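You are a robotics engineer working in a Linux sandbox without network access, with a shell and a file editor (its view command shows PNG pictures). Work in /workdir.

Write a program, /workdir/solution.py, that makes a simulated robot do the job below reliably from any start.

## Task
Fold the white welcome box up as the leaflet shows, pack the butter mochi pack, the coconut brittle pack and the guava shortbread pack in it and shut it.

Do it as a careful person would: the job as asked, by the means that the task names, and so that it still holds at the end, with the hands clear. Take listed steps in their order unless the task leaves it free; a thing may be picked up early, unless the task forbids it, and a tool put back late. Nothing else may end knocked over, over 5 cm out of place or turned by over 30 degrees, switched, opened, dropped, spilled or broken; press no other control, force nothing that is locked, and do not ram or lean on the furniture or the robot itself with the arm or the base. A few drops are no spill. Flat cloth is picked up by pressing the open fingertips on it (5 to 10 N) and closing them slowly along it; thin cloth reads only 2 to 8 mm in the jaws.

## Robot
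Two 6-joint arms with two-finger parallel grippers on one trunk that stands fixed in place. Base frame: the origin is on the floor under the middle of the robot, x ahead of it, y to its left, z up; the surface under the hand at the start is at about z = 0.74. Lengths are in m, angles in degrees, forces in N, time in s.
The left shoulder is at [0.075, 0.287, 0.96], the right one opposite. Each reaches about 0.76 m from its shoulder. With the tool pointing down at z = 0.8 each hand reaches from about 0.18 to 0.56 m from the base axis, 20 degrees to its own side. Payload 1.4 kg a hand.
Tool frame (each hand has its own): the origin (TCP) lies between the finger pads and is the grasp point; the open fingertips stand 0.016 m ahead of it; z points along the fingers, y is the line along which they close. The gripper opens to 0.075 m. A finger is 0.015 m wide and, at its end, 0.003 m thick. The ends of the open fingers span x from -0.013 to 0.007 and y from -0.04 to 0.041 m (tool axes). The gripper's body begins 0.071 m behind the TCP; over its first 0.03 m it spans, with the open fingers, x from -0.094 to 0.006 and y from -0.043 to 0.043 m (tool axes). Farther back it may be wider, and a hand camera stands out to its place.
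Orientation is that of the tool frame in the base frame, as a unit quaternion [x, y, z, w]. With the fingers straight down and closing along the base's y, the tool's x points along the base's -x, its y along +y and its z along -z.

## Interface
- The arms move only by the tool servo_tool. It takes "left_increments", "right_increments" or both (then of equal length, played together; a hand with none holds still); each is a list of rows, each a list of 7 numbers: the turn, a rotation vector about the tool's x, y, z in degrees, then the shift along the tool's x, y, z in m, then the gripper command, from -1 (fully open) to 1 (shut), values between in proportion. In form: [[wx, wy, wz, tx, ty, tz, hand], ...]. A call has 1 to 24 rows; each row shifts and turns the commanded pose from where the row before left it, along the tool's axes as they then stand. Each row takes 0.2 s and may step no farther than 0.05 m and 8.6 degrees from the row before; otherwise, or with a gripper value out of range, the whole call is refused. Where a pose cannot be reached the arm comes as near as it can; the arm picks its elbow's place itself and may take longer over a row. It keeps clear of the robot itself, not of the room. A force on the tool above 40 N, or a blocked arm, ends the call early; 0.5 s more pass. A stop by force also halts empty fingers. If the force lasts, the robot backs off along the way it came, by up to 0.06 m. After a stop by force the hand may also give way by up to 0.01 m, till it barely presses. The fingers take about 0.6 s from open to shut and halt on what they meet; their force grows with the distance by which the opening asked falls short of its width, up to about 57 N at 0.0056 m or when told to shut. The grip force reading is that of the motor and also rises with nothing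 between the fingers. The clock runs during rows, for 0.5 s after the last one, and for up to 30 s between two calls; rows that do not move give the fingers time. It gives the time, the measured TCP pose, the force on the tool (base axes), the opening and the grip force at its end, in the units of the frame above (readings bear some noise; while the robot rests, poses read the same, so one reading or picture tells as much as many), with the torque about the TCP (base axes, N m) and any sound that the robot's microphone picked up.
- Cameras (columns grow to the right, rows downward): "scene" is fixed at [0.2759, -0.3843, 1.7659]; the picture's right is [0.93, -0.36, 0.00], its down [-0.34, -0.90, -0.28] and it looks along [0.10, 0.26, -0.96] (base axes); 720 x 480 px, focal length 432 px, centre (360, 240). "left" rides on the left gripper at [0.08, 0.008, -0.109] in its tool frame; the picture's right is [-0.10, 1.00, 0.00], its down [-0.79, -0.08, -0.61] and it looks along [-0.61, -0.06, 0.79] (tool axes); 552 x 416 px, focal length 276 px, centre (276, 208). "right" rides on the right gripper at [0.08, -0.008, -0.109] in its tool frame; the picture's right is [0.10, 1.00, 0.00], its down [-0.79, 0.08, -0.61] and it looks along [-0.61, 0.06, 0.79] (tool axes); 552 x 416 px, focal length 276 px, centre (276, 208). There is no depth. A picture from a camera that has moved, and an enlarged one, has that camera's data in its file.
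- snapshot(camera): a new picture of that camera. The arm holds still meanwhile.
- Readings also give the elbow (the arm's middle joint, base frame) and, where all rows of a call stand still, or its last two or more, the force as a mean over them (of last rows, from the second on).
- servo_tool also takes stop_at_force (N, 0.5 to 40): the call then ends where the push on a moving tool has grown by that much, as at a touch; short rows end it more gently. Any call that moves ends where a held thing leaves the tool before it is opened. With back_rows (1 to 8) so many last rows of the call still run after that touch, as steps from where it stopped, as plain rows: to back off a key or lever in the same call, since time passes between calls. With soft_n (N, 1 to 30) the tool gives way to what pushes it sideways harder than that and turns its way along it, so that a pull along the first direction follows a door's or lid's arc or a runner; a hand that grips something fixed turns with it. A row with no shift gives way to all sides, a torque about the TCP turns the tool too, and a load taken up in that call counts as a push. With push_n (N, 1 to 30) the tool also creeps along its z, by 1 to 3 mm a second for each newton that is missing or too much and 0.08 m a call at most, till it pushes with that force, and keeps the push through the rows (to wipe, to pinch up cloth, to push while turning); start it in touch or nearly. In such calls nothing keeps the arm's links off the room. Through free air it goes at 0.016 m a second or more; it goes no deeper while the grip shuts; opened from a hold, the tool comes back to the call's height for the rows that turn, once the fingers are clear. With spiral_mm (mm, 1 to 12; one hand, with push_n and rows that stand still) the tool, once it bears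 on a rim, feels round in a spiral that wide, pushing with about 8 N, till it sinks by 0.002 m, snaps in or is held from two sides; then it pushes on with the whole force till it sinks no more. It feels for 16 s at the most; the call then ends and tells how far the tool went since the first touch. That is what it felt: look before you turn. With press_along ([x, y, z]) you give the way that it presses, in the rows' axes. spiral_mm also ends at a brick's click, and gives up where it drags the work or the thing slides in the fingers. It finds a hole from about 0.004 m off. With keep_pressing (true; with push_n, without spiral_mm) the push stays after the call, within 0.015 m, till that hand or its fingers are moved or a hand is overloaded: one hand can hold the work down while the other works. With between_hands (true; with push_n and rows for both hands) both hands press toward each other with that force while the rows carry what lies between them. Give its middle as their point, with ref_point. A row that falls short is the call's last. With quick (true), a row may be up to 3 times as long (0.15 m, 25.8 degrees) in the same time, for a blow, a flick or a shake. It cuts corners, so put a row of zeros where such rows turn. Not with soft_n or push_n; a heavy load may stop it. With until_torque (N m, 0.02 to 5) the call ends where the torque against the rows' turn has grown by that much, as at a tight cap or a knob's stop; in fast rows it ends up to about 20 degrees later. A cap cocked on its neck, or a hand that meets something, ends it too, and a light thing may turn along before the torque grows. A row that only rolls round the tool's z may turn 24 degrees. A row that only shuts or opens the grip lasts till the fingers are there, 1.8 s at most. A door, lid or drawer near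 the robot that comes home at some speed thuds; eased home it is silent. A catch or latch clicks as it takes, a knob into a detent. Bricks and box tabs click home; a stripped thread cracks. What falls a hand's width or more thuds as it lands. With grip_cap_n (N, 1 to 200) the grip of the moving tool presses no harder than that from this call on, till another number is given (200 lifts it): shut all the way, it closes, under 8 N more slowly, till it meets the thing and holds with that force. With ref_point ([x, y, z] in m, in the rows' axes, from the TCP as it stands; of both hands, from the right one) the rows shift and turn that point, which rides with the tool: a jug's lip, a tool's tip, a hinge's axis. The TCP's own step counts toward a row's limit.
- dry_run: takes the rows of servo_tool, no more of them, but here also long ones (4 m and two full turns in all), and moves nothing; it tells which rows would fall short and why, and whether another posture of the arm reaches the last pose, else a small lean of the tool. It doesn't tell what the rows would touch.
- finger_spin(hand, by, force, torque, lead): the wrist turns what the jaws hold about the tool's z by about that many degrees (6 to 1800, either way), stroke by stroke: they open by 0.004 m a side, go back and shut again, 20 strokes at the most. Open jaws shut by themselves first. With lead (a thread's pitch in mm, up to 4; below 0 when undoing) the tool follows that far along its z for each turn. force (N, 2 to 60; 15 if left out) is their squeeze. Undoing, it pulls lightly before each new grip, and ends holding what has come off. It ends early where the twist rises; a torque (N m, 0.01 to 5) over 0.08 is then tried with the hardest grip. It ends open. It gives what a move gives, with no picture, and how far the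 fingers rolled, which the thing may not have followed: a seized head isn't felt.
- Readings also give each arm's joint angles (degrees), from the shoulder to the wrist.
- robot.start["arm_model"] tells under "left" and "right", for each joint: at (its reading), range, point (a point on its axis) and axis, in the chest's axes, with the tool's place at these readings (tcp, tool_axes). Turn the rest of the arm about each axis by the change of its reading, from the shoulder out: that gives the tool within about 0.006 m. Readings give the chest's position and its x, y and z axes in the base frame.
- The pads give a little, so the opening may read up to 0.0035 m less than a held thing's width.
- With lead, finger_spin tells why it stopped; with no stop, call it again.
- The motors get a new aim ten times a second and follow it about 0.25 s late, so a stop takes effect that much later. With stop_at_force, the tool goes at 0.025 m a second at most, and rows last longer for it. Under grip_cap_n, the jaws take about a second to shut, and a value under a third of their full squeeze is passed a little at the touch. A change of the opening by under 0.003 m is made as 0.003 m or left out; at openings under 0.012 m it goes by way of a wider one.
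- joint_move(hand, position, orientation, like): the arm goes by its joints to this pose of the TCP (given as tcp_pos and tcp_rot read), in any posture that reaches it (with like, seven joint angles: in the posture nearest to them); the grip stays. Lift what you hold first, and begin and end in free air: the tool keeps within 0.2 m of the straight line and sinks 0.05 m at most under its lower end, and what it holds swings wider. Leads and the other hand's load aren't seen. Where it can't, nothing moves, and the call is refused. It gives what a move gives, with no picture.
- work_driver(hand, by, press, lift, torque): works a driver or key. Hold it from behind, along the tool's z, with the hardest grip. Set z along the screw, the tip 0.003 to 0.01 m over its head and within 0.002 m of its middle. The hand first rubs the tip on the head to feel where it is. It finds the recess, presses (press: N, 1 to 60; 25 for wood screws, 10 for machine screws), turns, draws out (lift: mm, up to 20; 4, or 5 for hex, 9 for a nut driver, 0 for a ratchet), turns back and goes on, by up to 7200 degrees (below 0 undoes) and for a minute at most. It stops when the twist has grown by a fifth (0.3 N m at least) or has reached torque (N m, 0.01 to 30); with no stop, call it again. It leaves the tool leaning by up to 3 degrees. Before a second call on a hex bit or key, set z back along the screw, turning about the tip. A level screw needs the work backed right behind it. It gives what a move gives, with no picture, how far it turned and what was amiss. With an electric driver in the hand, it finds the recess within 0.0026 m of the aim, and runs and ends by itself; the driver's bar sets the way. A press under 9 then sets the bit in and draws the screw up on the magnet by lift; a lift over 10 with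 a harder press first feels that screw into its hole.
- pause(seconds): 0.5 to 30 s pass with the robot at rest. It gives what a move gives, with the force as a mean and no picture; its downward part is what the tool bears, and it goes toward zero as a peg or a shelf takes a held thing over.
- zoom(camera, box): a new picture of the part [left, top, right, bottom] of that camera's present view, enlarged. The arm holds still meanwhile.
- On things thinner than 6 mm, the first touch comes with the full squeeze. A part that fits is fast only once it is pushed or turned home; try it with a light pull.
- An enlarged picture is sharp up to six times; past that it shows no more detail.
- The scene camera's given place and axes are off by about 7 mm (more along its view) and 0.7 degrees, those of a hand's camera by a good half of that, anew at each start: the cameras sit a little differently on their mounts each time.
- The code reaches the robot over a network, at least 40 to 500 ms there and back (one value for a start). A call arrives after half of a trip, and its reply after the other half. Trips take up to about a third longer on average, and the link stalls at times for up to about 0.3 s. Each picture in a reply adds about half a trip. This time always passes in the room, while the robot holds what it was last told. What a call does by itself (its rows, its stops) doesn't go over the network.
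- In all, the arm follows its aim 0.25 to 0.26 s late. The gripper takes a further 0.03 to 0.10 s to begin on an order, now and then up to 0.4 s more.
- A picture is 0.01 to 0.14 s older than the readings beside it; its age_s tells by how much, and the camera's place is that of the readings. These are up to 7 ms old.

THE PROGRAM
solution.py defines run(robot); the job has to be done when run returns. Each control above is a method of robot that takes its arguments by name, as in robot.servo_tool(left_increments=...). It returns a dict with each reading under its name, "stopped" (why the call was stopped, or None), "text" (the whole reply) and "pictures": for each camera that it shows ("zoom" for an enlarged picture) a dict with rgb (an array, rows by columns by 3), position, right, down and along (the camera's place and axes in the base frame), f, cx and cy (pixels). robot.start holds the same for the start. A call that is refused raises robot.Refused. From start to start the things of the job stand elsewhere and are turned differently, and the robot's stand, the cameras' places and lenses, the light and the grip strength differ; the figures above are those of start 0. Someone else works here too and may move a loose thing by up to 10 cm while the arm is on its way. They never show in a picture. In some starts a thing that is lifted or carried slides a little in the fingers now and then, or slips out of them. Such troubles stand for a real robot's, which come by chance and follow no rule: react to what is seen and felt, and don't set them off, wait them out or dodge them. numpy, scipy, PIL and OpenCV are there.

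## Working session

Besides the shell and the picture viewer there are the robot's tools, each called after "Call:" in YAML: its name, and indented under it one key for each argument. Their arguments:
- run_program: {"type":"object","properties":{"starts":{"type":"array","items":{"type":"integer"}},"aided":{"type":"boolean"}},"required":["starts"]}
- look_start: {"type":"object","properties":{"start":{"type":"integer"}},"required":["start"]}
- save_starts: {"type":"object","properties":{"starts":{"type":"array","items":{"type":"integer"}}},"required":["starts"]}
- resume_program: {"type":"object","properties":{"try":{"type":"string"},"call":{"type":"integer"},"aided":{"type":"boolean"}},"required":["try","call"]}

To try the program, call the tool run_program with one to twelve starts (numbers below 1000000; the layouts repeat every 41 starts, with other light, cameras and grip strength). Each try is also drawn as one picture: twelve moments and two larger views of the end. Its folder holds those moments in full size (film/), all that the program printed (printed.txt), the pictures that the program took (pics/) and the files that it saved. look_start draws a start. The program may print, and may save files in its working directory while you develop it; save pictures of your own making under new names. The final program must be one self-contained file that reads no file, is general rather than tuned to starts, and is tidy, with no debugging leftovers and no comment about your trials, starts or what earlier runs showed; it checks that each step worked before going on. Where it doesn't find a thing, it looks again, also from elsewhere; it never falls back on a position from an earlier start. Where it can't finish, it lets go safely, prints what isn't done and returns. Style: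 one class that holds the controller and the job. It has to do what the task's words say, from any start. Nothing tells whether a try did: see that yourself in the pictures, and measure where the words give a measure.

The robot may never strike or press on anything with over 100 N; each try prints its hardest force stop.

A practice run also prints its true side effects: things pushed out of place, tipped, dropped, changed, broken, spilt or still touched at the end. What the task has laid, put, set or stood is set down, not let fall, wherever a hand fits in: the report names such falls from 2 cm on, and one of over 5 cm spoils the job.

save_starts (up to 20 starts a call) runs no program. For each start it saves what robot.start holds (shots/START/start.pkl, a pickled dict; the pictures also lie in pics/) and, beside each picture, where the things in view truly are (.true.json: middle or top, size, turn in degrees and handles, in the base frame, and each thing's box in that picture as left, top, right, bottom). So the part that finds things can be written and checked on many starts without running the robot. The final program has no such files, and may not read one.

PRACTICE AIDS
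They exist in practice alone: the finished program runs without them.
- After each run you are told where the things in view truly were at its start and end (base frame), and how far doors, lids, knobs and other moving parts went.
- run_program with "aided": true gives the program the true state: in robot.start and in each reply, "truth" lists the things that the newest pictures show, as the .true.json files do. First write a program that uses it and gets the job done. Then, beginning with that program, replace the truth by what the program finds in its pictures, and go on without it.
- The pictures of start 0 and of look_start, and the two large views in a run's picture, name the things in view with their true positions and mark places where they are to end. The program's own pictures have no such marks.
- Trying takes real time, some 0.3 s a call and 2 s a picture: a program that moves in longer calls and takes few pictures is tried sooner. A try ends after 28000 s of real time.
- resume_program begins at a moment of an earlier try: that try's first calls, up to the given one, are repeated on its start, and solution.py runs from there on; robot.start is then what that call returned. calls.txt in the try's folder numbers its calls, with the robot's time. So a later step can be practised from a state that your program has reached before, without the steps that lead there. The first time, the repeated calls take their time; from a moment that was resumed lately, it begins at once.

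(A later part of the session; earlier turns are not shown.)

```bash
cd /workdir; cat dev/box.py
```

```text
from arms import *


def finger_points():
    """Points on the two shut fingers, in the tool's axes, from the middle of their tips."""
    back = np.arange(0, 0.07, 0.002)
    return np.array([(x, side * (0.003 + 0.21 * b), -b) for b in back
                     for x in (0.007, -0.008 - 0.7 * b) for side in (-1, 1)])


def gripper_points(opening):
    """Points on the gripper and its camera (mm), in the tool's axes, from the middle of the fingertips."""
    fingers = [(x, side * (opening / 2 + 3 + 0.21 * b), -b) for b in range(0, 90, 3)
               for x in np.linspace(7, -10 - 0.9 * b, 5) for side in (-1, 1)]
    return np.array(fingers + [(x, y, -112) for x in range(40, 101, 5) for y in (-22, 22)])


def pack_pose(place, grip, up=0.0):
    """The tool's pose for a pack at this place; the grip is its pitch, its lean and its shift along the pack."""
    pitch, lean, shift = grip
    axes = turn(UP, place[2])
    rot = axes @ spin([lean, 0, 0]) @ spin([0, pitch, 0]) @ frame(-UP, np.array([1.0, 0, 0]))
    height = max(7, 3 + 30 * abs(sin(lean))) + 7 * abs(sin(pitch)) + up
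    return (np.r_[place[:2], height] + axes @ [shift, 0, 0]) * MM + UP * TABLE - rot[:, 2] * TIP, rot


class Box(Arms):
    def pinch(self, name, over, dwell):
        """Pins a panel's parent with one finger and works the panel up with the other.

        A low panel is taken by its free edge and rocked up; one that stands is folded over and held there."""
        hand = "right"
        _, point, outward, depth = CREASES[name]
        angle = self.angle(name)
        flat, low = angle < 9, angle < 35
        inset = 6 if flat else min(66 - depth * max(cos(angle - 8), 0), depth + 8)
        opening = depth + 13 if flat else 75
        level = -0.5 - np.degrees(CARD / opening) if flat else 0
        steepest = 32 if self.along(*outward)[0] < -0.7 else 38 if flat else 44

        def pose(lean, width, pitch, side, up=0.0):
            inward = -self.along(*outward)
            axis = np.cross(UP, inward)
            rot = turn(axis, lean) @ turn(inward, pitch) @ frame(-UP, side * axis)
            middle = self.at(*point, CARD + up) + (inward * inset - turn(axis, lean) @ inward * width / 2) * MM
            return middle - rot @ [0.007 if side * pitch < 0 else -0.008 if pitch else 0, 0, TIP], rot

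        def ease(grip):
            ends = pose(level, opening, *grip, 15), pose(steepest, depth, *grip)
            return min(self.room(hand, ends), 4) - abs(grip[0]) / 20 + 0.01 * self.room(hand, ends[:1])

        pitches = (0, 8, -8) if flat else (0, 12, -12, 24, -24)
        grip = max(((pitch, side) for pitch in pitches for side in (1, -1)), key=ease)
        self.approach(hand, lambda: pose(level, opening, *grip, 4), opening)
        up = (self.touch(hand) - pose(level, opening, *grip)[0][2]) / MM
        self.note(name, grip, "ease %.1f up %.1f" % (ease(grip), up))
        load, pivot = 26, self.at(*point, CARD) - self.along(*outward) * inset * MM

        def pressed(lean, width, shove=0.0, short=0.0):
            """The tool leant about its pinned finger, with the jaws told to close this much past the width."""
            push = -load * UP - shove * self.along(*outward)
            return (*self.bearing(hand, *pose(lean, width, *grip, up), push, pivot), width - short)

        def press(*step, **options):
            nonlocal up
            self.move(hand, [pressed(*step)], **options)
            up = np.clip(up - 0.15 * (load - self.force(hand)[2]), -8, 8)
            self.trace(name, step[0])

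        up += 4
        press(level, opening, count=3, grip_cap_n=200)
        press(level, opening)
        press(level, opening)
        if low:
            for _ in range(6):
                before = self.width(hand)
                press(level, before - 2, 0, 8, count=2, grip_cap_n=14)
                if before - self.width(hand) < 1:
                    break
            pinned, leans = self.width(hand) - depth * cos(angle), np.linspace(0, steepest - level, 9)[1:]
            rises = np.minimum(depth * sin(angle) + pinned * sin(leans), depth)
            widths = pinned * cos(leans) + np.sqrt(depth ** 2 - rises ** 2) - leans / 9
            self.move(hand, [pressed(level + lean, width, 5, 8) for lean, width in zip(leans, widths)], sweep=4.5)
            lean = steepest
        else:
            for bend in np.linspace(30, over, 8):
                x, z = 0.75 * depth * cos(bend) + inset, 0.75 * depth * sin(bend) - CARD
                x = max(x, 9)
                lean = np.clip(np.degrees(np.arctan2(z, x)), 0, steepest)
                press(lean, x / cos(lean), np.interp(bend, (50, 110, 150, 175), (0, 9, 9, 5)), count=2, grip_cap_n=30)
        self.wait(4 if low else dwell)
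        self.trace(name, 99)
        load = 16
        self.move(hand, [pressed(lean, width, 2) for width in np.linspace(self.width(hand), 75, 6)[1:]], grip_cap_n=200)
        self.lift(hand, 20)
        self.measure(hand, min(point[1], 250), name)
        print()

    def crease(self, name, x, over, dwell, rest):
        """With the box at this x, folds a panel up from the desk and bends it over, so that it stays standing."""
        for attempt in range(7):
            self.station(x, 25 if attempt else 10)
            self.pinch(name, over, dwell)
            if self.angle(name) > rest:
                return
        raise RuntimeError("the %s would not fold up" % name)

    def station(self, x, within=10):
        """Brings the box to this x in its row, square to the robot as soon as it has a wall to be moved by."""
        centre = np.array([x, self.row])
        if self.angle("right side") > 55:
            self.carry(centre, 180, within)
        else:
            self.slide(centre, max(within, 18))

    def slide(self, centre, within):
        """Slides the flat blank over the table with two fingertips pressed on its base."""
        hand = "right"
        for _ in range(3):
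            if np.linalg.norm(centre - self.shape[:2] * MM) < within * MM:
                return
            self.approach(hand, lambda: (self.at(25, 0, 8) + UP * TIP, frame(-UP, self.along(1, 0))), 75)
            self.touch(hand)
            p, rot = self.pose(hand)
            way = np.r_[centre - self.shape[:2] * MM, 0]
            length = np.linalg.norm(way) / MM
            twist = np.clip(wrap(180 - self.shape[2]), -0.3 * length, 0.3 * length)
            self.move(hand, [self.bearing(hand, p, rot, -20 * UP)])
            self.move(hand, [self.bearing(hand, p + way * s, turn(UP, twist * s) @ rot, 12 * unit(way) - 20 * UP)
                             for s in np.linspace(0, 1.1, 7)], count=2)
            self.trace("right side", 0)
            self.shape[:3] += *(self.pose(hand)[0] - p)[:2] / MM, twist / 2
            self.lift(hand, 80)
            self.look(hand)

    def carry(self, centre, yaw, within):
        """Moves the box over the table by the side wall that faces the robot."""
        hand = "right"

        def poses(side):
            way, twist = np.r_[centre - self.shape[:2] * MM, 0], wrap(yaw - self.shape[2])
            p, middle = self.at(88.5, 0, 18) + UP * TIP, self.at(0, 0)
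            return [(middle + way * s + turn(UP, twist * s) @ (p - middle),
                     turn(UP, twist * s) @ frame(-UP, self.along(0, side))) for s in np.linspace(0, 1, 6)]

        for _ in range(3):
            if np.linalg.norm(centre / MM - self.shape[:2]) < within and abs(wrap(yaw - self.shape[2])) < within / 2:
                return
            side = max((1, -1), key=lambda side: self.room(hand, poses(side)))
            self.approach(hand, lambda: (poses(side)[0][0] + self.along(1, 0) * 6 * MM, poses(side)[0][1]), 40)
            self.move(hand, [(*poses(side)[0], 0)], count=6, grip_cap_n=25)
            if self.width(hand) > 1:
                self.move(hand, poses(side), step=0.012, sweep=4)
                self.follow(hand, poses(side)[-1:], tries=3, sink=0)
                self.shape[:3] = *centre / MM, yaw
            self.jaws(hand, 30, count=2, grip_cap_n=200)
            self.lift(hand, 50)
            self.measure(hand, 0, "right side")

    def apart(self, hand, poses, least):
        """An orientation, leaning away from the other hand, with which all of poses(orientation) are in reach."""
        side = 1 if hand == "right" else -1
        away = unit((poses(np.eye(3))[0][0] - self.shoulder(hand)) * [1, 1, 0])
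        for more in range(0, 44, 4):
            rot = frame(self.along(0, side) * -np.tan(np.radians(least)) + away * np.tan(np.radians(more)) - UP,
                        self.along(1, 0))
            way = poses(rot)
            if self.room(hand, [(way[0][0] + UP * 45 * MM, way[0][1])] + way) > 8:
                break
        return rot

    def hold(self, hand, x, y, load=20):
        """Pins the base to the table with the shut fingers."""
        def pose(rot):
            return self.at(x, y, CARD + 5) - rot[:, 2] * TIP, rot

        rot = self.apart(hand, lambda rot: [pose(rot)], 18)
        self.approach(hand, lambda: pose(rot), 0)
        self.touch(hand)
        self.move(hand, [self.bearing(hand, self.pose(hand)[0] + UP * 2 * MM, rot, -load * UP)], count=3)
        self.trace("right side", 0, hand)

    def withdraw(self, hand):
        """Takes a hand up and out of the other one's way."""
        self.lift(hand, 70)
        side = 1 if hand == "right" else -1
        self.travel(hand, np.r_[self.at(30, side * 230)[:2], 0.91], self.command[hand][1], self.opening[hand])

    def bend_over(self, name, over):
        """Pushes a standing side over and down with the shut right fingers, so that it springs back to square."""
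        hand, first, depth = "right", min(self.angle(name), 90), CREASES[name][3]

        def pose(angle, rot, clear=0.0):
            hinge, out, _, normal = self.panel(name, angle)
            radius, points = depth - np.interp(angle, (70, 135), (18, 9)), finger_points() @ rot.T
            points = points[points @ out < (depth + 1 - radius) * MM + max(0, np.min(points @ out))]
            tip = hinge + (self.along(0, 1) * 50 + out * radius - normal * (CARD / 2 + clear)) * MM
            return tip - normal * np.max(points @ normal) - rot[:, 2] * TIP, rot

        angles = np.linspace(first, 135, 5)[1:]
        rot = self.apart(hand, lambda rot: [pose(first, rot, 9)] + [pose(a, rot) for a in angles], 10)
        self.approach(hand, lambda: pose(first, rot, 9), 0)
        self.follow(hand, [pose(a, rot) for a in angles], name)
        for angle, push in np.linspace((135, 8), (over, 22), 6)[1:]:
            normal = self.panel(name, angle)[3]
            self.move(hand, [self.bearing(hand, *pose(angle, rot), normal * [push + 4, push + 4, push])], count=2)
            self.trace(name, angle)
        self.wait(4)
        self.move(hand, [pose(a, rot, 4) for a in (135, 110, 92)], count=2)
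        self.lift(hand)
        self.measure(hand, 80, name, *(ear for ear in CREASES if CREASES[ear][0] == name))
        print()

    def fold_ear(self, name, hand, over=160):
        """Sweeps an ear in and far past square with the shut fingers, while the other hand holds the base."""
        wall, (side, end), _, length = CREASES[name]
        sign = np.sign(side)

        def pose(angle, rot, clear=0.0):
            height = np.interp(angle, (0, 60, 160), (12, 32, 16))
            radius = np.interp(angle, (30, 90), (length - 10, 36))
            hinge = self.at(sign * (88 + 45 * cos(self.angle(wall)) * (1 if clear else 0.4)), end, height)
            if sign > 0:
                rot = rot @ turn(UP, -np.sign(end) * np.interp(angle, (30, 150), (-45, 0)))
            fold = turn(UP, sign * np.sign(end) * angle)
            out, normal = fold @ self.along(0, end), fold @ self.along(-sign, 0)
            points = finger_points() @ rot.T
            points = points[points[:, 2] < (48 - height if clear else 42 - height) * MM]
            tip = (hinge + out * (radius * MM - np.mean(points @ out))
                   - normal * ((CARD / 2 + clear) * MM + np.max(points @ normal)))
            return tip - rot[:, 2] * TIP, rot

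        first = min(self.angle(name), 90)
        angles = np.r_[np.arange(first + 15, over, 24), over, over]
        rot = self.apart(hand, lambda rot: [pose(first, rot, 9)] + [pose(a, rot) for a in angles[::2]], 10)
        self.approach(hand, lambda: pose(first, rot, 9), 0)
        self.follow(hand, [pose(a, rot) for a in angles], name)
        self.move(hand, [pose(a, rot, 4) for a in (120, 85)])
        self.lift(hand, 50)
        self.measure(hand, 1.7 * end, name)
        print()

    def front_pose(self, u, z, lean, width, pitch):
        """The left tool with its inner fingertip u inside the front crease and z over the table."""
        rot = turn(self.along(0, 1), pitch) @ turn(self.along(1, 0), lean) @ frame(-UP, self.along(1, 0))
        inner = np.sign(rot[:, 1] @ self.along(0, 1)) * rot[:, 1]
        return self.at(0, u - 91.5, z) - inner * width / 2 * MM - rot[:, 2] * TIP, rot, width

    def front_way(self, rows):
        """The left tool's poses for rows of front_pose, pitched outward as far as the arm needs to reach them."""
        for pitch in range(0, 44, 4):
            way = [self.front_pose(*row, pitch) for row in rows]
            if self.room("left", way) > 7:
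                break
        self.note("pitch", pitch)
        return way

    def wall_grip(self, y, out=0.0):
        """The right tool's pose for gripping the side wall that faces the robot."""
        p = self.at(88.5 + out, y, 18) + UP * TIP
        return p, max((frame(-UP, self.along(0, side)) for side in (1, -1)), key=lambda rot: self.room("right", [(p, rot)]))

    def fold_sides(self):
        self.survey(PACKS)
        rows = [row for row in self.shape[1] - np.arange(0, 41, 10) if row == self.shape[1] or row > -250]
        self.row = max(rows, key=lambda row: min(self.gap(np.array([400, row, 180])), 6)) * MM
        self.note("row", self.row)
        self.crease("right side", min(0.45, self.shape[0] * MM), 135, 4, 62)
        self.crease("left side", 0.40, 135, 4, 62)

    def square_sides(self):
        """Bends both sides far over, while the left hand holds the base, so that they stand square."""
        self.station(0.415)
        self.withdraw("right")
        self.hold("left", 0, -40, 26)
        for name in ("right side", "left side"):
            for over in (156, 161, 166):
                self.bend_over(name, over)
                if self.angle(name) > 87:
                    break
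            else:
                raise RuntimeError("the %s would not stand square" % name)

    def fold_ears(self):
        for end, holder, pusher, y in (("back", "left", "right", -40), ("front", "right", "left", 40)):
            if end == "front":
                self.withdraw(pusher)
                self.hold(holder, 0, y)
            for name in ("right %s ear" % end, "left %s ear" % end):
                self.measure(pusher, 1.7 * CREASES[name][1][1], name)
< truncated lines 291-380 >
...g:
            missing -= self.spot_packs(self.overview(np.array([0.45, 0.0, TABLE]), (300, 380)))
        if missing:
            raise RuntimeError("the %s is not to be seen" % " and the ".join(missing))

    def gap(self, goal):
        """How near (mm) the flat blank comes to the packs on its way to this place and turn."""
        way = np.linspace(self.shape[:3], goal, 8)
        rims = np.vstack([RIM_PLACE @ turn(UP, yaw)[:2, :2].T + (x, y) for x, y, yaw in way])
        return min(outside(pack_corners(*entry)[:4, :2], rims).min() for entry in self.places.items())

    def footprint(self, name):
        """The corners of a pack in the box's frame (mm)."""
        return (pack_corners(name, self.places[name])[:4, :2] - self.shape[:2]) @ self.axes()[:2, :2]

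    def stowed(self, name):
        """Whether a pack lies square in the box, clear of where the lid's wings and flap will go."""
        x, y = self.footprint(name).T
        return np.abs(x).max() < 75 and -82 < y.min() and y.max() < 90 and np.ptp(y) < PACKS[name][0][0] + 20

    def slot(self, name):
        """The places where a pack is lowered into the box, behind those that lie there, and to which it is slid."""
        behind = max([-75] + [self.footprint(other)[:, 1].max() for other in PACKS if other != name and self.stowed(other)])
        half = PACKS[name][0][0] / 2
        ys = min(behind + 18 + half, 80 - half), min(behind + 7 + half, 80 - half)
        return [np.r_[self.at(-3, y)[:2] / MM, self.shape[2]] for y in ys]

    def clearance(self, name, pose, opening):
        """How far (mm) the gripper stays from the box and from the packs other than this one."""
        points = (pose[0] + pose[1][:, 2] * TIP) / MM + gripper_points(opening) @ pose[1].T
        gaps = []
        for panel, rot, shift in zip(PANELS, *layout(self.shape)):
            local = (points - shift) @ rot
            gaps.append(np.maximum(outside(outline(panel), local[:, :2]), np.abs(local[:, 2] - CARD / 2) - CARD / 2).min())
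        for other in set(PACKS) - {name}:
            corners = pack_corners(other, self.places[other])
            gaps.append(np.maximum(outside(corners[:4, :2], points[:, :2]), points[:, 2] - corners[4, 2]).min())
        return min(gaps)

    def pack_way(self, start, goal, grip):
        """The tool's poses that carry a pack from place to place: low over the desk, higher over the box's walls."""
        places = np.linspace(start, goal, 3 + int(max(np.linalg.norm((goal - start)[:2]) / 25, abs(goal - start)[2] / 20)))
        near = np.array([outside(pack_corners(next(iter(PACKS)), place)[:4, :2], self.walls()).min() < 35
                         or np.linalg.norm(place[:2] - self.shape[:2]) < 100 for place in places])
        return [pack_pose(place, grip, 61 if high else 32) for place, high in zip(places, near)]

    def walls(self):
        """Points (mm) along the tray's walls."""
        return np.array([self.at(*point)[:2] / MM for s in range(-90, 91, 10) for point in ((s, -92), (s, 90), (88, s), (-88, s))])

    def route(self, name, hand, goals, pitches, leans=(0,), skews=(0,)):
        """The plainest way for this hand to take a pack to one of the goals: hand, grip, start, end and opening.

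        Jaws that come down askew turn the pack as they shut."""
        width, best = PACKS[name][0][0], (np.inf, None)
        choices = [(np.abs(choice) @ [0.1, 0.3, 0.12, 0.14], *choice)
                   for choice in itertools.product(pitches, leans, (0, -21, 21), skews)]
        for (cost, *grip, skew), flip in itertools.product(sorted(choices), (0, 180)):
            start, opening = self.places[name] + [0, 0, flip], width + 18 + abs(skew) / 2
            start += grip[2] * (turn(UP, start[2]) - turn(UP, start[2] + skew))[:, 0] + [0, 0, skew]
            first = pack_pose(start, grip, self.floor(name))
            if cost >= best[0] or self.room(hand, [first, pack_pose(start, grip, 32)]) < 4:
                continue
            free = self.clearance(name, first, opening)
            for (rank, goal), around in itertools.product(enumerate(goals if free > -2 else []), (0, 180)):
                twist = (goal[2] - start[2] + 90) % 180 - 90
                end = np.r_[goal[:2], start[2] + twist - around * np.sign(twist)]
                last, total = pack_pose(end, grip, CARD), cost + 0.8 * max(0, 6 - free) + abs(end - start)[2] / 180 + rank / 6
                if (total < best[0] and self.room(hand, [last]) > 4 and self.clearance(name, last, width + 2) > 1
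                        and self.room(hand, [first, *self.pack_way(start, end, grip), last]) > 3):
                    best = total, (hand, grip, start, end, opening)
        return best[1]

    def plan(self, name):
        """A route for a pack: into the box, or else to the free strip before it, which both hands reach."""
        stages = []
        for y, x in itertools.product((-150, -136, -200), (0, -50, 50, -100)):
            stage = np.r_[self.at(x, y)[:2] / MM, self.shape[2]]
            rim = np.linspace(*pack_corners(name, stage)[[[0, 3], [1, 2]], :2], 9).reshape(-1, 2)
            gaps = [outside(pack_corners(other, self.places[other])[:4, :2], rim).min() for other in set(PACKS) - {name}]
            if min(gaps) > 14 and np.linalg.norm(self.places[name][:2] - stage[:2]) > 25:
                stages.append(stage)
        ways = [(hand, self.slot(name)[:1], (0, 10, -10, 20)) for hand in ("right", "left")]
        ways += [(hand, stages, (0, 12, -12, 24, -24, 34, 44), (0, 10, -10), (0, 22, -22)) for hand in HANDS]
        return next(filter(None, (self.route(name, *way) for way in ways)), None)

    def floor(self, name):
        """How high over the desk a pack lies (mm)."""
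        return CARD * (np.abs(self.footprint(name).mean(0)).max() < 80)

    def transfer(self, name, hand, grip, start, end, opening):
        """Takes a pack with a light grip and sets it down at the end of its route."""
        width = PACKS[name][0][0]
        self.travel(hand, *pack_pose(start, grip, 34 + 8 * self.floor(name)), opening)
        self.follow(hand, [pack_pose(start, grip, self.floor(name) + up) for up in (28, 22, 10, 0)], "descent")
        self.move(hand, [(*self.command[hand], 0)], count=8, grip_cap_n=5)
        self.note("held %.1f" % self.width(hand), self.reading[hand + "_grip_force"])
        if abs(self.width(hand) - width) < 6 and self.move(hand, self.pack_way(start, end, grip), step=0.015, sweep=5):
            ends = [end]
            if np.linalg.norm(end[:2] - self.shape[:2]) < 90:
                self.glance(hand)
                ends = [np.r_[place[:2], end[2] + (place[2] - end[2] + 90) % 180 - 90] for place in self.slot(name)]
            way = [(ends[0], up) for up in (61, 45, 28)] * (len(ends) - 1) + [(ends[0], 12), (ends[-1], 6)]
            self.follow(hand, [pack_pose(place, grip, up) for place, up in way], "descent", tries=2)
            self.follow(hand, [pack_pose(ends[-1], grip, 2 * (len(ends) - 1) - 0.5)], "descent", tries=2)
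            self.note("w %.1f F %.0f" % (self.width(hand), self.force(hand)[2]))
            self.places[name] = ends[-1]
        self.jaws(hand, min(75, max(self.width(hand), width) + 7), count=4)
        self.lift(hand, 70)
        self.hover(hand, *self.command[hand], 75)

    def pack(self):
        """Puts the packs in the box in their order; one that blocks the way goes first."""
        self.station(0.43, 15)
        self.park("right")
        self.survey(PACKS)
        for _ in range(24):
            left = [name for name in PACKS if not self.stowed(name)]
            name, plan = next(((name, plan) for name in left for plan in [self.plan(name)] if plan), (None, None))
            if not plan:
                break
            hand, grip, start = plan[:3]
            self.note(name, hand, grip, start, plan[3])
            self.aside("left" if hand == "right" else "right")
            self.hover(hand, *pack_pose(start, grip), 75)
            if name in self.spot_packs(self.view(hand)):
                plan = self.plan(name)
                if not plan or plan[0] != hand or np.linalg.norm(self.places[name][:2] - start[:2]) > 30:
                    continue
                self.transfer(name, *plan)
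                self.glance(hand)
                if name in self.spot_packs(self.view(hand)):
                    self.note(self.footprint(name).mean(0))
                    print()
                    continue
            self.aside("right")
            self.survey([name])
        if left:
            raise RuntimeError("the %s could not be packed" % " and the ".join(left))

    def aside(self, hand):
        """Parks a hand unless it is far from the box and the packs."""
        if self.pose(hand)[0][1] * (1 if hand == "left" else -1) < 0.36:
            self.park(hand)

    # ---------------------------------------------------------------- shutting

    def fold_flap(self):
        self.row = np.clip(-0.08, self.shape[1] * MM + 0.05, self.shape[1] * MM + 0.12)
        self.aside("left")
        self.crease("lid flap", 0.41, 98, 5, 56)

    def fold_wings(self):
        self.crease("left lid wing", 0.41, 174, 0.5, 87)
        self.crease("right lid wing", 0.44, 174, 0.5, 87)

    def lid_point(self, wall, lid, x, s, out):
        """A point s from the lid's crease and so far out from its inner face, at these angles."""
        rot, shift = (part[PANELS.index("lid")] for part in layout(self.bent({"back wall": wall, "lid": lid})))
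        return (rot @ [x, CREASES["lid"][1][1] + s, CARD / 2 + out] + shift) * MM

    def steady(self):
        """Sets the shut left fingers against the front wall, so that the box cannot slide while the lid goes up."""
        rows = [(-18, 35, 40, 0), (-10, 25, 40, 0), (-3, 25, 40, 0)]
        self.approach("left", lambda: self.front_way(rows)[0], 0)
        self.follow("left", self.front_way(rows)[1:], "lid")

    def raise_lid(self):
        """Stands the back wall and the lid up by the near wing, which swivels between the fingers, so that they stay raised."""
        hand = "right"

        def pose(wall, lean):
            rot = turn(self.along(1, 0), lean * wall / 85) @ frame(-UP, self.along(0, 1))
            return self.lid_point(wall, 0, 82, 105, 28), rot

        self.steady()
        for _ in range(3):
            first, angles = self.angle("back wall"), np.linspace(self.angle("back wall"), 85, 7)
            lean = next((lean for lean in range(55, 25, -5) if self.room(hand, [pose(a, lean) for a in angles]) > 6), 25)
            self.note("lean", lean)
            self.approach(hand, lambda: pose(first, lean), 36, 0.87)
            self.jaws(hand, 0, count=5, grip_cap_n=14)
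            if self.width(hand) > 1:
                self.follow(hand, [pose(a, lean) for a in angles[1:]], "lid")
                self.wait(4)
                self.follow(hand, [pose(a, lean) for a in (65, 45)], "lid")
            self.jaws(hand, 36, count=3, grip_cap_n=200)
            p, rot = self.command[hand]
            self.move(hand, [(p - rot[:, 2] * 50 * MM, rot)])
            self.measure(hand, 230, "back wall")
            if self.angle("back wall") > 13:
                return
        raise RuntimeError("the lid would not stay raised")

    def lid_pose(self, wall, lid, clear=0.0):
        """The right tool with its shut fingers on the lid's outer face."""
        total = wall + lid
        rot = turn(self.along(1, 0), np.interp(total, (15, 50, 90, 160), (-50, -42, -25, -28))) @ frame(-UP, self.along(1, 0))
        s = np.interp(total, (15, 45, 90, 150), (150, 140, 120, 95))
        hinge = self.lid_point(wall, lid, 0, 0, 0)
        out, normal = unit(self.lid_point(wall, lid, 0, 1, 0) - hinge), unit(self.lid_point(wall, lid, 0, 0, 1) - hinge)
        rot = self.eased("right", hinge + out * s * MM + UP * 0.03, rot)
        near = finger_points() @ rot.T
        near = near[near @ out < (174 - s) * MM + max(0, np.min(near @ out))]
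        tip = hinge + out * s * MM - normal * ((CARD / 2 + clear) * MM + np.max(near @ normal))
        return tip - rot[:, 2] * TIP, rot

    def swing_lid(self):
        """Goes under the raised lid with the right fingers and pushes it over, till it stands ajar over the box."""
        hand, wall, lid = "right", self.angle("back wall"), self.angle("lid")
        p, rot = self.lid_pose(wall, lid, 10)
        self.travel(hand, p + self.along(0, 1) * 42 * MM, rot, 0, 0.91)
        self.follow(hand, [(p, rot)], "lid")
        self.follow(hand, [self.lid_pose(wall + (90 - wall) * s, lid + (30 - lid) * s) for s in np.linspace(0, 1, 8)], "lid")
        self.follow(hand, [self.lid_pose(90, a) for a in (40, 50, 58, 66)], "lid")
        self.shape = self.bent({"back wall": 90, "lid": 66})

    def tuck_way(self, rows):
        """The left tool's poses for rows of: y and z of the outer fingertip, y of the inner one, the lid's slope under it."""
        def pose(y, z, inner, slope, pitch):
            top = 51.2 + (91.5 - inner) * np.tan(np.radians(slope))
            lean, width = np.degrees(np.arctan2(top - z, inner - y)), np.hypot(top - z, inner - y)
            return self.front_pose(inner + 91.5, top + 7.5 * sin(pitch), lean, width, pitch)

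        for pitch in range(0, 44, 4):
            way = [pose(*row, pitch) for row in rows]
            if self.room("left", way) > 7:
                break
        self.note("pitch", pitch)
        return way

    def shut_lid(self):
        """One left finger holds the lid down while the other tucks the flap in; the right fingers back the box up."""
        rows = [(-190, 122, -122, 24), (-119, 120, -51, 33), (-118, 98, -48, 26), (-118, 80, -47, 20),
                (-96, 66, -35, 18.5), (-80, 61, -26, 17.5), (-68, 60, -20, 17),
                (-70, 59, -20, 13), (-77, 59, -22, 9), (-88, 60, -26, 4), (-100, 57, -31, 0)]
        p, rot = self.pose("left")
        self.move("left", [(p + UP * 2 * MM, rot), (p - rot[:, 2] * 60 * MM, rot)], count=2)
        self.travel("left", *self.tuck_way(rows)[0], 0.88)
        self.glance("left", "lid")
        way = self.tuck_way(rows)
        self.follow("left", way[1:4], "lid")
        self.state()
        p, rot = self.pose("right")
        self.move("right", [(p + UP * 25 * MM, rot), (p + UP * 25 * MM + self.along(0, 1) * 0.1, rot)])
        rot = self.eased("right", self.at(0, 100, 80), turn(self.along(1, 0), -35) @ frame(-UP, self.along(1, 0)))
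        self.follow("right", [(self.at(0, y, z) - rot[:, 2] * TIP, rot) for y, z in ((125, 60), (118, 38), (104, 38), (95, 38))], "lid")
        self.state()
        self.follow("left", way[4:7], "lid", tries=2)
        self.follow("left", way[7:], "lid")
        self.state()
        self.wait(8)
        self.lift("left", 80)
        self.shift("right", self.along(0, 1) * 0.03)
        self.lift("right", 80)
        self.shape = self.bent({"lid": 90, "lid flap": 88})
        self.park("right")
        self.wait(20)
        self.measure("left", -60, "lid")
```

```bash
cd /workdir; sed -n 288,384p dev/box.py; cat dev/runner.py; cat dev/fake.py; cat dev/t_dry.py
```

```text
                self.hold(holder, 0, y)
            for name in ("right %s ear" % end, "left %s ear" % end):
                self.measure(pusher, 1.7 * CREASES[name][1][1], name)
                for _ in range(4):
                    self.fold_ear(name, pusher)
                    if self.angle(name) > 78:
                        break
                else:
                    raise RuntimeError("the %s would not fold in" % name)
        self.withdraw("right")

    def reach_under(self):
        """Tips the tray back by its near wall and slips the left fingers under the inner wall's free end."""
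        rows = [(-116, 30, 53, 0), (-92, 29, 53, 0), (-70, 29, 53, 0), (-69, 46, 46, 0), (-58, 60, 38, 0), (-38, 72, 33, 0),
                (-20, 76, 30, 0), (-60, 62, 38, 0), (-110, 55, 40, 0)]
        self.hover("left", *self.front_way(rows)[0])
        self.look("left")
        way = self.front_way(rows)
        self.approach("right", lambda: self.wall_grip(0, 2), 45)
        p, rot = self.wall_grip(0)
        self.move("right", [(p, rot, 0)], count=6, grip_cap_n=30)
        hinge, tilt = self.at(0, 91.5), turn(self.along(1, 0), -13)
        self.move("right", [(hinge + tilt @ (p - hinge) + UP * 3 * MM, tilt @ rot)], count=5)
        self.state()
        self.travel("left", *way[0])
        self.follow("left", way[1:3], "wall top")
        self.move("right", [(p, rot)], count=5)
        self.follow("left", way[3:7], "wall top")
        self.wait(4)
        self.move("left", way[7:])
        self.jaws("right", 40, count=2, grip_cap_n=200)
        self.lift("right")
        self.measure("left", -170, "front wall")

    def roll_front(self):
        hand = "left"
        self.hold("right", 0, 45, 24)
        self.heard = ""
        rows = ([(-104 * cos(self.angle("front wall")) - 14, 100 * sin(self.angle("front wall")) - 10, 42, 0), (-58, 60, 38, 0), (-41, 72, 31, 20), (-21, 79, 28, 50), (-1, 80, 28, 58),
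                              (17, 76, 28, 58), (30, 66, 28, 58), (30, 54, 26, 56),
                              (24, 44, 23, 52), (21, 34, 17, 45), (18, 23, 10, 37), (16, 13, 4, 32), (15, 6, 2, 30)])
        self.approach(hand, lambda: self.front_way(rows)[0], 0)
        way = self.front_way(rows)
        self.follow(hand, way[1:8], "wall top")
        self.follow(hand, way[8:], "wall top", limit=0)
        for opening in (6, 8):
            self.jaws(hand, opening, count=6)
        self.trace("wall top", 0, hand)
        for _ in range(6):
            self.shift(hand, -UP * 3 * MM)
            if self.force(hand)[2] > 14:
                break
        self.trace("wall top", 1, hand)
        self.jaws(hand, 30, count=3)
        self.lift(hand)
        self.shape = self.bent({"front wall": 90, "wall top": 90, "inner wall": 85})

    def seat(self):
        hand = "right"
        self.withdraw("left")
        self.lift(hand)
        rot = turn(self.along(1, 0), -7) @ frame(-UP, self.along(0, 1))
        self.approach(hand, lambda: (self.at(0, -84.5, 57) - rot[:, 2] * TIP, rot), 0)
        self.touch(hand)
        p = self.pose(hand)[0]
        for load in (14, 22):
            self.move(hand, [self.bearing(hand, p, rot, -load * UP)], count=2)
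            self.trace("wall top", load)
        self.lift(hand)
        if "click" not in self.heard:
            raise RuntimeError("the front wall's tabs did not click home")
        self.look(hand)

    # ---------------------------------------------------------------- packing

    def spot_packs(self, view):
        """Notes the places of the packs that a view shows plainly, and gives their names."""
        found = {name: find_pack(view, name) for name in PACKS}
        seen = {name: place for name, (place, share) in found.items() if share > 0.75}
        self.places.update(seen)
        return set(seen)

    def survey(self, names):
        """Looks for these packs with the left hand from several sides, and last with the scene camera."""
        missing = set(names)
        for x, y, roll in ((0.47, 270, 0), (0.44, 330, 60), (0.44, 170, -60), (0.44, 60, 0)):
            spot = np.array([x, (self.shape[1] + y) * MM, 0.94])
            self.hover("left", spot, frame(-UP, turn(UP, roll) @ [-1, 0, 0]), 75)
            missing -= self.spot_packs(self.view("left"))
            if not missing:
                break
        self.park("left")
        if missing:
            missing -= self.spot_packs(self.overview(np.array([0.45, 0.0, TABLE]), (300, 380)))
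        if missing:
            raise RuntimeError("the %s is not to be seen" % " and the ".join(missing))

from eyes import CREASES, PANELS, HANDS, wrap
import pickle, glob, os, numpy as np
np.set_printoptions(precision=1,suppress=True,linewidth=200)
class Proxy:
    def __init__(s,r): s._r=r; s.n=0; s.start=r.start; s.Refused=r.Refused; s.truth={}; s.eat(r.start); s.last=''
    def eat(s,rep):
        for t in rep.get('truth',[]): s.truth[t['name'].replace('white welcome box','').strip() or 'box']=t
        if 't' in rep: s.t=rep['t']
    def __getattr__(s,k):
        f=getattr(s._r,k)
        def g(**kw):
            s.n+=1; rep=f(**kw); s.eat(rep)
            for pic in rep.get('pictures',{}).values(): s.picture=np.array(pic['rgb'],'u1')
            ex=[l for l in rep.get('text','').split('\n') if k in ('servo_tool','pause') and not l.startswith(tuple(h+x for h in ('left','right') for x in ('_',' joints allow'))+('t:','chest','stops so'))]
            for l in ex:
                l=l.replace('hand out of reach, approached as far as the arm can','').replace('(1 is at the shoulder)','').replace('; the commanded pose is now the measured one','').replace('(the readings are from after the stop)','')
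                if 'hardest press' in l: continue
                if l[-50:-30]!=s.last or 'stopped' in l or len(l)<60: print(' >>%d'%s.n,l[:100])
                s.last=l[-50:-30]
            return rep
        return g
def short(n): return ''.join(w[0] for w in n.split())
class Dev:
    verbose=True
    def note(s,*w):
        if w[0] in HANDS: print(w[1][5:9],end=' ')
        else: print('  ',*w,end='; ')
    def true(s,n): return s.robot.truth.get(n,{}).get('now',0.0)
    def trace(s,name,miss,hand='right'):
        if not s.verbose or name is None: return
        if name=='descent': print('%.0f'%(1000*np.linalg.norm(miss[:2])),end='/'); return
        names={'wall top':('front wall','wall top','inner wall','right side','left side','right front ear','left front ear'),'lid':('back wall','lid','lid flap','right lid wing','left lid wing')}.get(name,(name,))
        a=','.join('%.0f'%s.true(n) for n in names)
        if miss is None: print('| rest',a,s.drift())
        elif isinstance(miss,np.ndarray): print('%s d%.0f F%.0f%s;'%(a,1000*np.linalg.norm(miss),s.force(hand)[2],s.drift()),end=' ')
        else: print('%d:%s/w%.0f/F%.0f%s'%(miss,a,s.width(hand),s.force(hand)[2],s.drift()),end=' ')
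    def truepose(s):
        T=s.robot.truth; return np.r_[np.array(T['box']['centre'][:2])*1000,T['box']['yaw']%360]
    def drift(s):
        b=s.robot.truth['box']; now=np.r_[np.array(b['centre'][:2])*1000,b['yaw']%360]; d=now-getattr(s,'seen',now)
        if np.abs(d).max()<2 and hasattr(s,'seen'): return ''
        s.seen=now; return '<%d,%d,%d>'%tuple(d.round())
    def state(s,tag=''):
        T=s.robot.truth; b=T['box']; s.drift()
        print(tag,'[%d] t%.0f'%(s.robot.n,s.robot.t),b['centre'][:2],b['yaw'],'tilt %d'%b['tilt'] if b['tilt'] else '',' '.join('%s=%.0f'%(short(n),t['now']) for n,t in sorted(T.items()) if abs(t.get('now',0))>1.5))
    cheat=False
    def trueshape(s):
        sh=s.shape.copy(); sh[:3]=s.truepose()
        for k,n in enumerate(CREASES):
            if n in s.robot.truth: sh[3+k]=s.true(n)
        return sh
    def fit(s,view,loose,*a,**k):
        prior=s.shape.copy(); out=super().fit(view,loose,*a,**k); views=[view]; shape,share=out[:2]
        if 'box' not in s.robot.truth: true=None; print('  look %.2f'%share,shape.round(),end=';')
        else:
            s.robot.snapshot(camera='scene')
            true=s.trueshape(); d=shape-true; d[2]=wrap(d[2]); print(s.drift(),end='')
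            print('  L%s %.2f (%.0f,%.0f,%.1f)'%(view.get('hand','s')[0],share,*d[:3]),*['%s=%.0f%+.0f'%(short(n),true[3+k],d[3+k]) for k,n in enumerate(CREASES) if abs(d[3+k])>5 or n in loose],end=';')
            if s.cheat:
                if np.abs(d[:3]).max()>9: shape[:3]=true[:3]
                shape[3:]=np.where(np.abs(d[3:])>5,true[3:],shape[3:])
        small=[{k:v for k,v in view.items() if k not in('light','blue','blind','rgb')} for view in views]
        pickle.dump(dict(views=small,prior=prior,loose=loose,true=true,found=shape.copy()),open('look%04d.pkl'%s.robot.n,'wb'))
        return out
    def spot_packs(s,view):
        seen=super().spot_packs(view)
        for n in seen:
            t=s.robot.truth.get(n); p=s.places[n]
            print(' P%s(%d,%d,%d)'%(n[0],*p[:2],p[2]%180)+('e(%d,%d,%d)'%(*(p[:2]-np.array(t['centre'][:2])*1000),(p[2]-t.get('yaw',0))%180-90) if t else ''),end='')
        return seen
    def view(s,hand):
        v=super().view(hand); v['raw']=s.robot.picture; return v
    def save(s,step):
        d={k:v for k,v in s.__dict__.items() if k!='robot'}; d['_n']=s.robot.n; d['_step']=step; d['_truth']=s.robot.truth
        pickle.dump(d,open('/workdir/ckpt/t%.1f_%s.pkl'%(s.robot.t,key(s.reading)),'wb'))
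    def load(s):
        st=s.robot.start; ds=[pickle.load(open(f,'rb')) for f in sorted(glob.glob('/workdir/ckpt/t*.pkl'),key=os.path.getmtime)[::-1] if abs(float(f.split('/t')[-1].split('_')[0])-st['t'])<0.35]
        d=min(ds,key=lambda d:round(sum(np.abs(np.subtract(d['reading'][k],st[k])).sum() for k in ('right_tcp_pos','left_tcp_pos','chest position')),3))
        s.robot.n=d.pop('_n'); step=d.pop('_step'); s.robot.truth={**d.pop('_truth'),**s.robot.truth}; s.__dict__.update(d); return step
def key(r): return '%d'%np.random.default_rng().integers(1e6)
def drive(cls,robot,until=None,first=None):
    import sys,traceback
    out=sys.stdout; sys.stdout=open('log.txt','w',buffering=1); p=Proxy(robot); j=None; done=[]
    try:
        if robot.start['t']>0:
            j=cls.__new__(cls); j.robot=p; k=j.load(); names=[f.__name__ for f in j.steps()]
            k=names.index(first) if first else names.index(k)+1
        else: j=cls(p); k=0
        for f in j.steps()[k:]:
            f(); j.reading=p.pause(seconds=0.5); j.save(f.__name__); j.state('\n== '+f.__name__); done.append('%s@%d'%(f.__name__,p.n))
            if f.__name__==until: break
    except RuntimeError as e: print('FAIL',e); done.append('FAIL %s'%e)
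    except Exception: done.append(traceback.format_exc()[-500:]); print(done[-1])
    sys.stdout=out; print(*done)
    if 'box' in p.truth: j.state()
    return j
"""Kinematic stand-in: checks rows and joint limits only."""
from box import *
from dbg import shot
import traceback
class Fake:
    class Refused(Exception): pass
    def __init__(s,n):
        s.start,s.T=shot(n); s.kin=Arms(s); s.r={k:v for k,v in s.start.items() if k!='pictures'}; s.r.update(stopped=None,text='')
        s.kin.reading=s.r; s.kin.depth=9; s.kin.flaws={h:np.zeros(18) for h in HANDS}; s.cmd={h:s.kin.read(h) for h in HANDS}; s.n=0; s.rows=0; s.floor=0.7425; s.least=42; s.path=[]
    def servo_tool(s,**kw):
        s.n+=1; s.r=dict(s.r,text='')
        for h in HANDS:
            rows=kw.get(h+'_increments')
            if not rows: continue
            assert len(rows)<=24; p,rot=s.cmd[h]; q=np.radians(np.array(s.r[h+'_joint angles'])[JOINTS]); s.rows+=len(rows)
            for i,row in enumerate(rows):
                assert np.linalg.norm(row[:3])<=8.6 and np.linalg.norm(row[3:6])<=0.05 and abs(row[6])<=1,row
                p=p+rot@row[3:6]; rot=rot@spin(row[:3]); q,m=s.kin.inverse(h,p,rot,q); s.path.append((h,p,rot,q))
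                if m<1.0:
                    print('!!',h,'call',s.n,'row',i,'of',len(rows),'margin %.1f'%m,np.degrees(q).round(),p.round(3),[f.name for f in traceback.extract_stack()[-7:-2]][::-1])
                    if m<-3: s.r['text']=h+' hand out of reach'; p,rot=s.kin.forward(h,q)[:2]; break
            s.cmd[h]=p,rot; ja=np.zeros(7); ja[JOINTS]=np.degrees(q); tip=(p+rot[:,2]*TIP)[2]
            s.r.update({h+'_tcp_pos':p,h+'_tcp_rot':Rotation.from_matrix(rot).as_quat(),h+'_joint angles':ja,h+'_force':[0,0,min(26,max(0,(s.floor-tip)*4000))],h+'_grip_width':max((1-row[6])*0.0375,min(s.least*MM,s.r[h+'_grip_width']))})
        return s.r
    def pause(s,seconds): return s.r
class Dry:
    def note(s,*w): pass
    def state(s,*w): pass
    def error(s,hand,q,flaws=None): return np.zeros(3),np.eye(3)
    def view(s,hand): pass
    at_ear=False
    def fold_ear(s,*a): s.at_ear=True; super().fold_ear(*a); s.at_ear=False
    def spot_packs(s,view):
        for k in PACKS:
            t=s.robot.T[k]; s.places.setdefault(k,np.r_[np.array(t["centre"][:2])/MM,t["yaw"]+90])
        return set(PACKS)
    def fit(s,views,loose,*a,**k):
        for n in loose:
            a=s.angle(n); s.shape=s.bent({n:(92 if s.at_ear else -30) if "ear" in n else 35 if n=="front wall" else 19 if n=="back wall" else a if n=="lid" else 80 if 40<a<50 else 20 if a<9 else 45 if a<30 else 90})
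        return s.shape,1
    def touch(s,hand,**k): return s.pose(hand)[0][2]-4*MM
def dry(cls,n):
    j=type('D',(Dry,cls),{})(Fake(n)); T=j.robot.T['box']; j.shape[:3]=*np.array(T['centre'][:2])/MM,T['yaw']%360
    j.depth=max(j.depth,j.shape[0]*MM+0.12)
    for h in HANDS: j.park(h)
    return j
from fake import *
import sys,time
class B(Box):
    def seat(s): s.heard='click'; super().seat()
    def transfer(s,name,*plan): print(name[0],plan[0],plan[1],plan[2].round(),plan[3].round(),end=' | '); super().transfer(name,*plan)
import builtins,box; box.print=lambda *a:None
for n in map(int,sys.argv[1:]):
    j=dry(B,n); print('==',n,j.shape[:3]); t=time.time()
    for f in (j.fold_sides,j.square_sides,j.fold_ears,j.reach_under,j.roll_front,j.seat,j.pack,j.fold_flap,j.fold_wings,j.raise_lid,j.swing_lid,j.shut_lid):
        try: f()
        except RuntimeError as e: print('FAIL',e)
        print(f.__name__,j.robot.n,'%.0fs'%(time.time()-t),end='; ')
    print()
```

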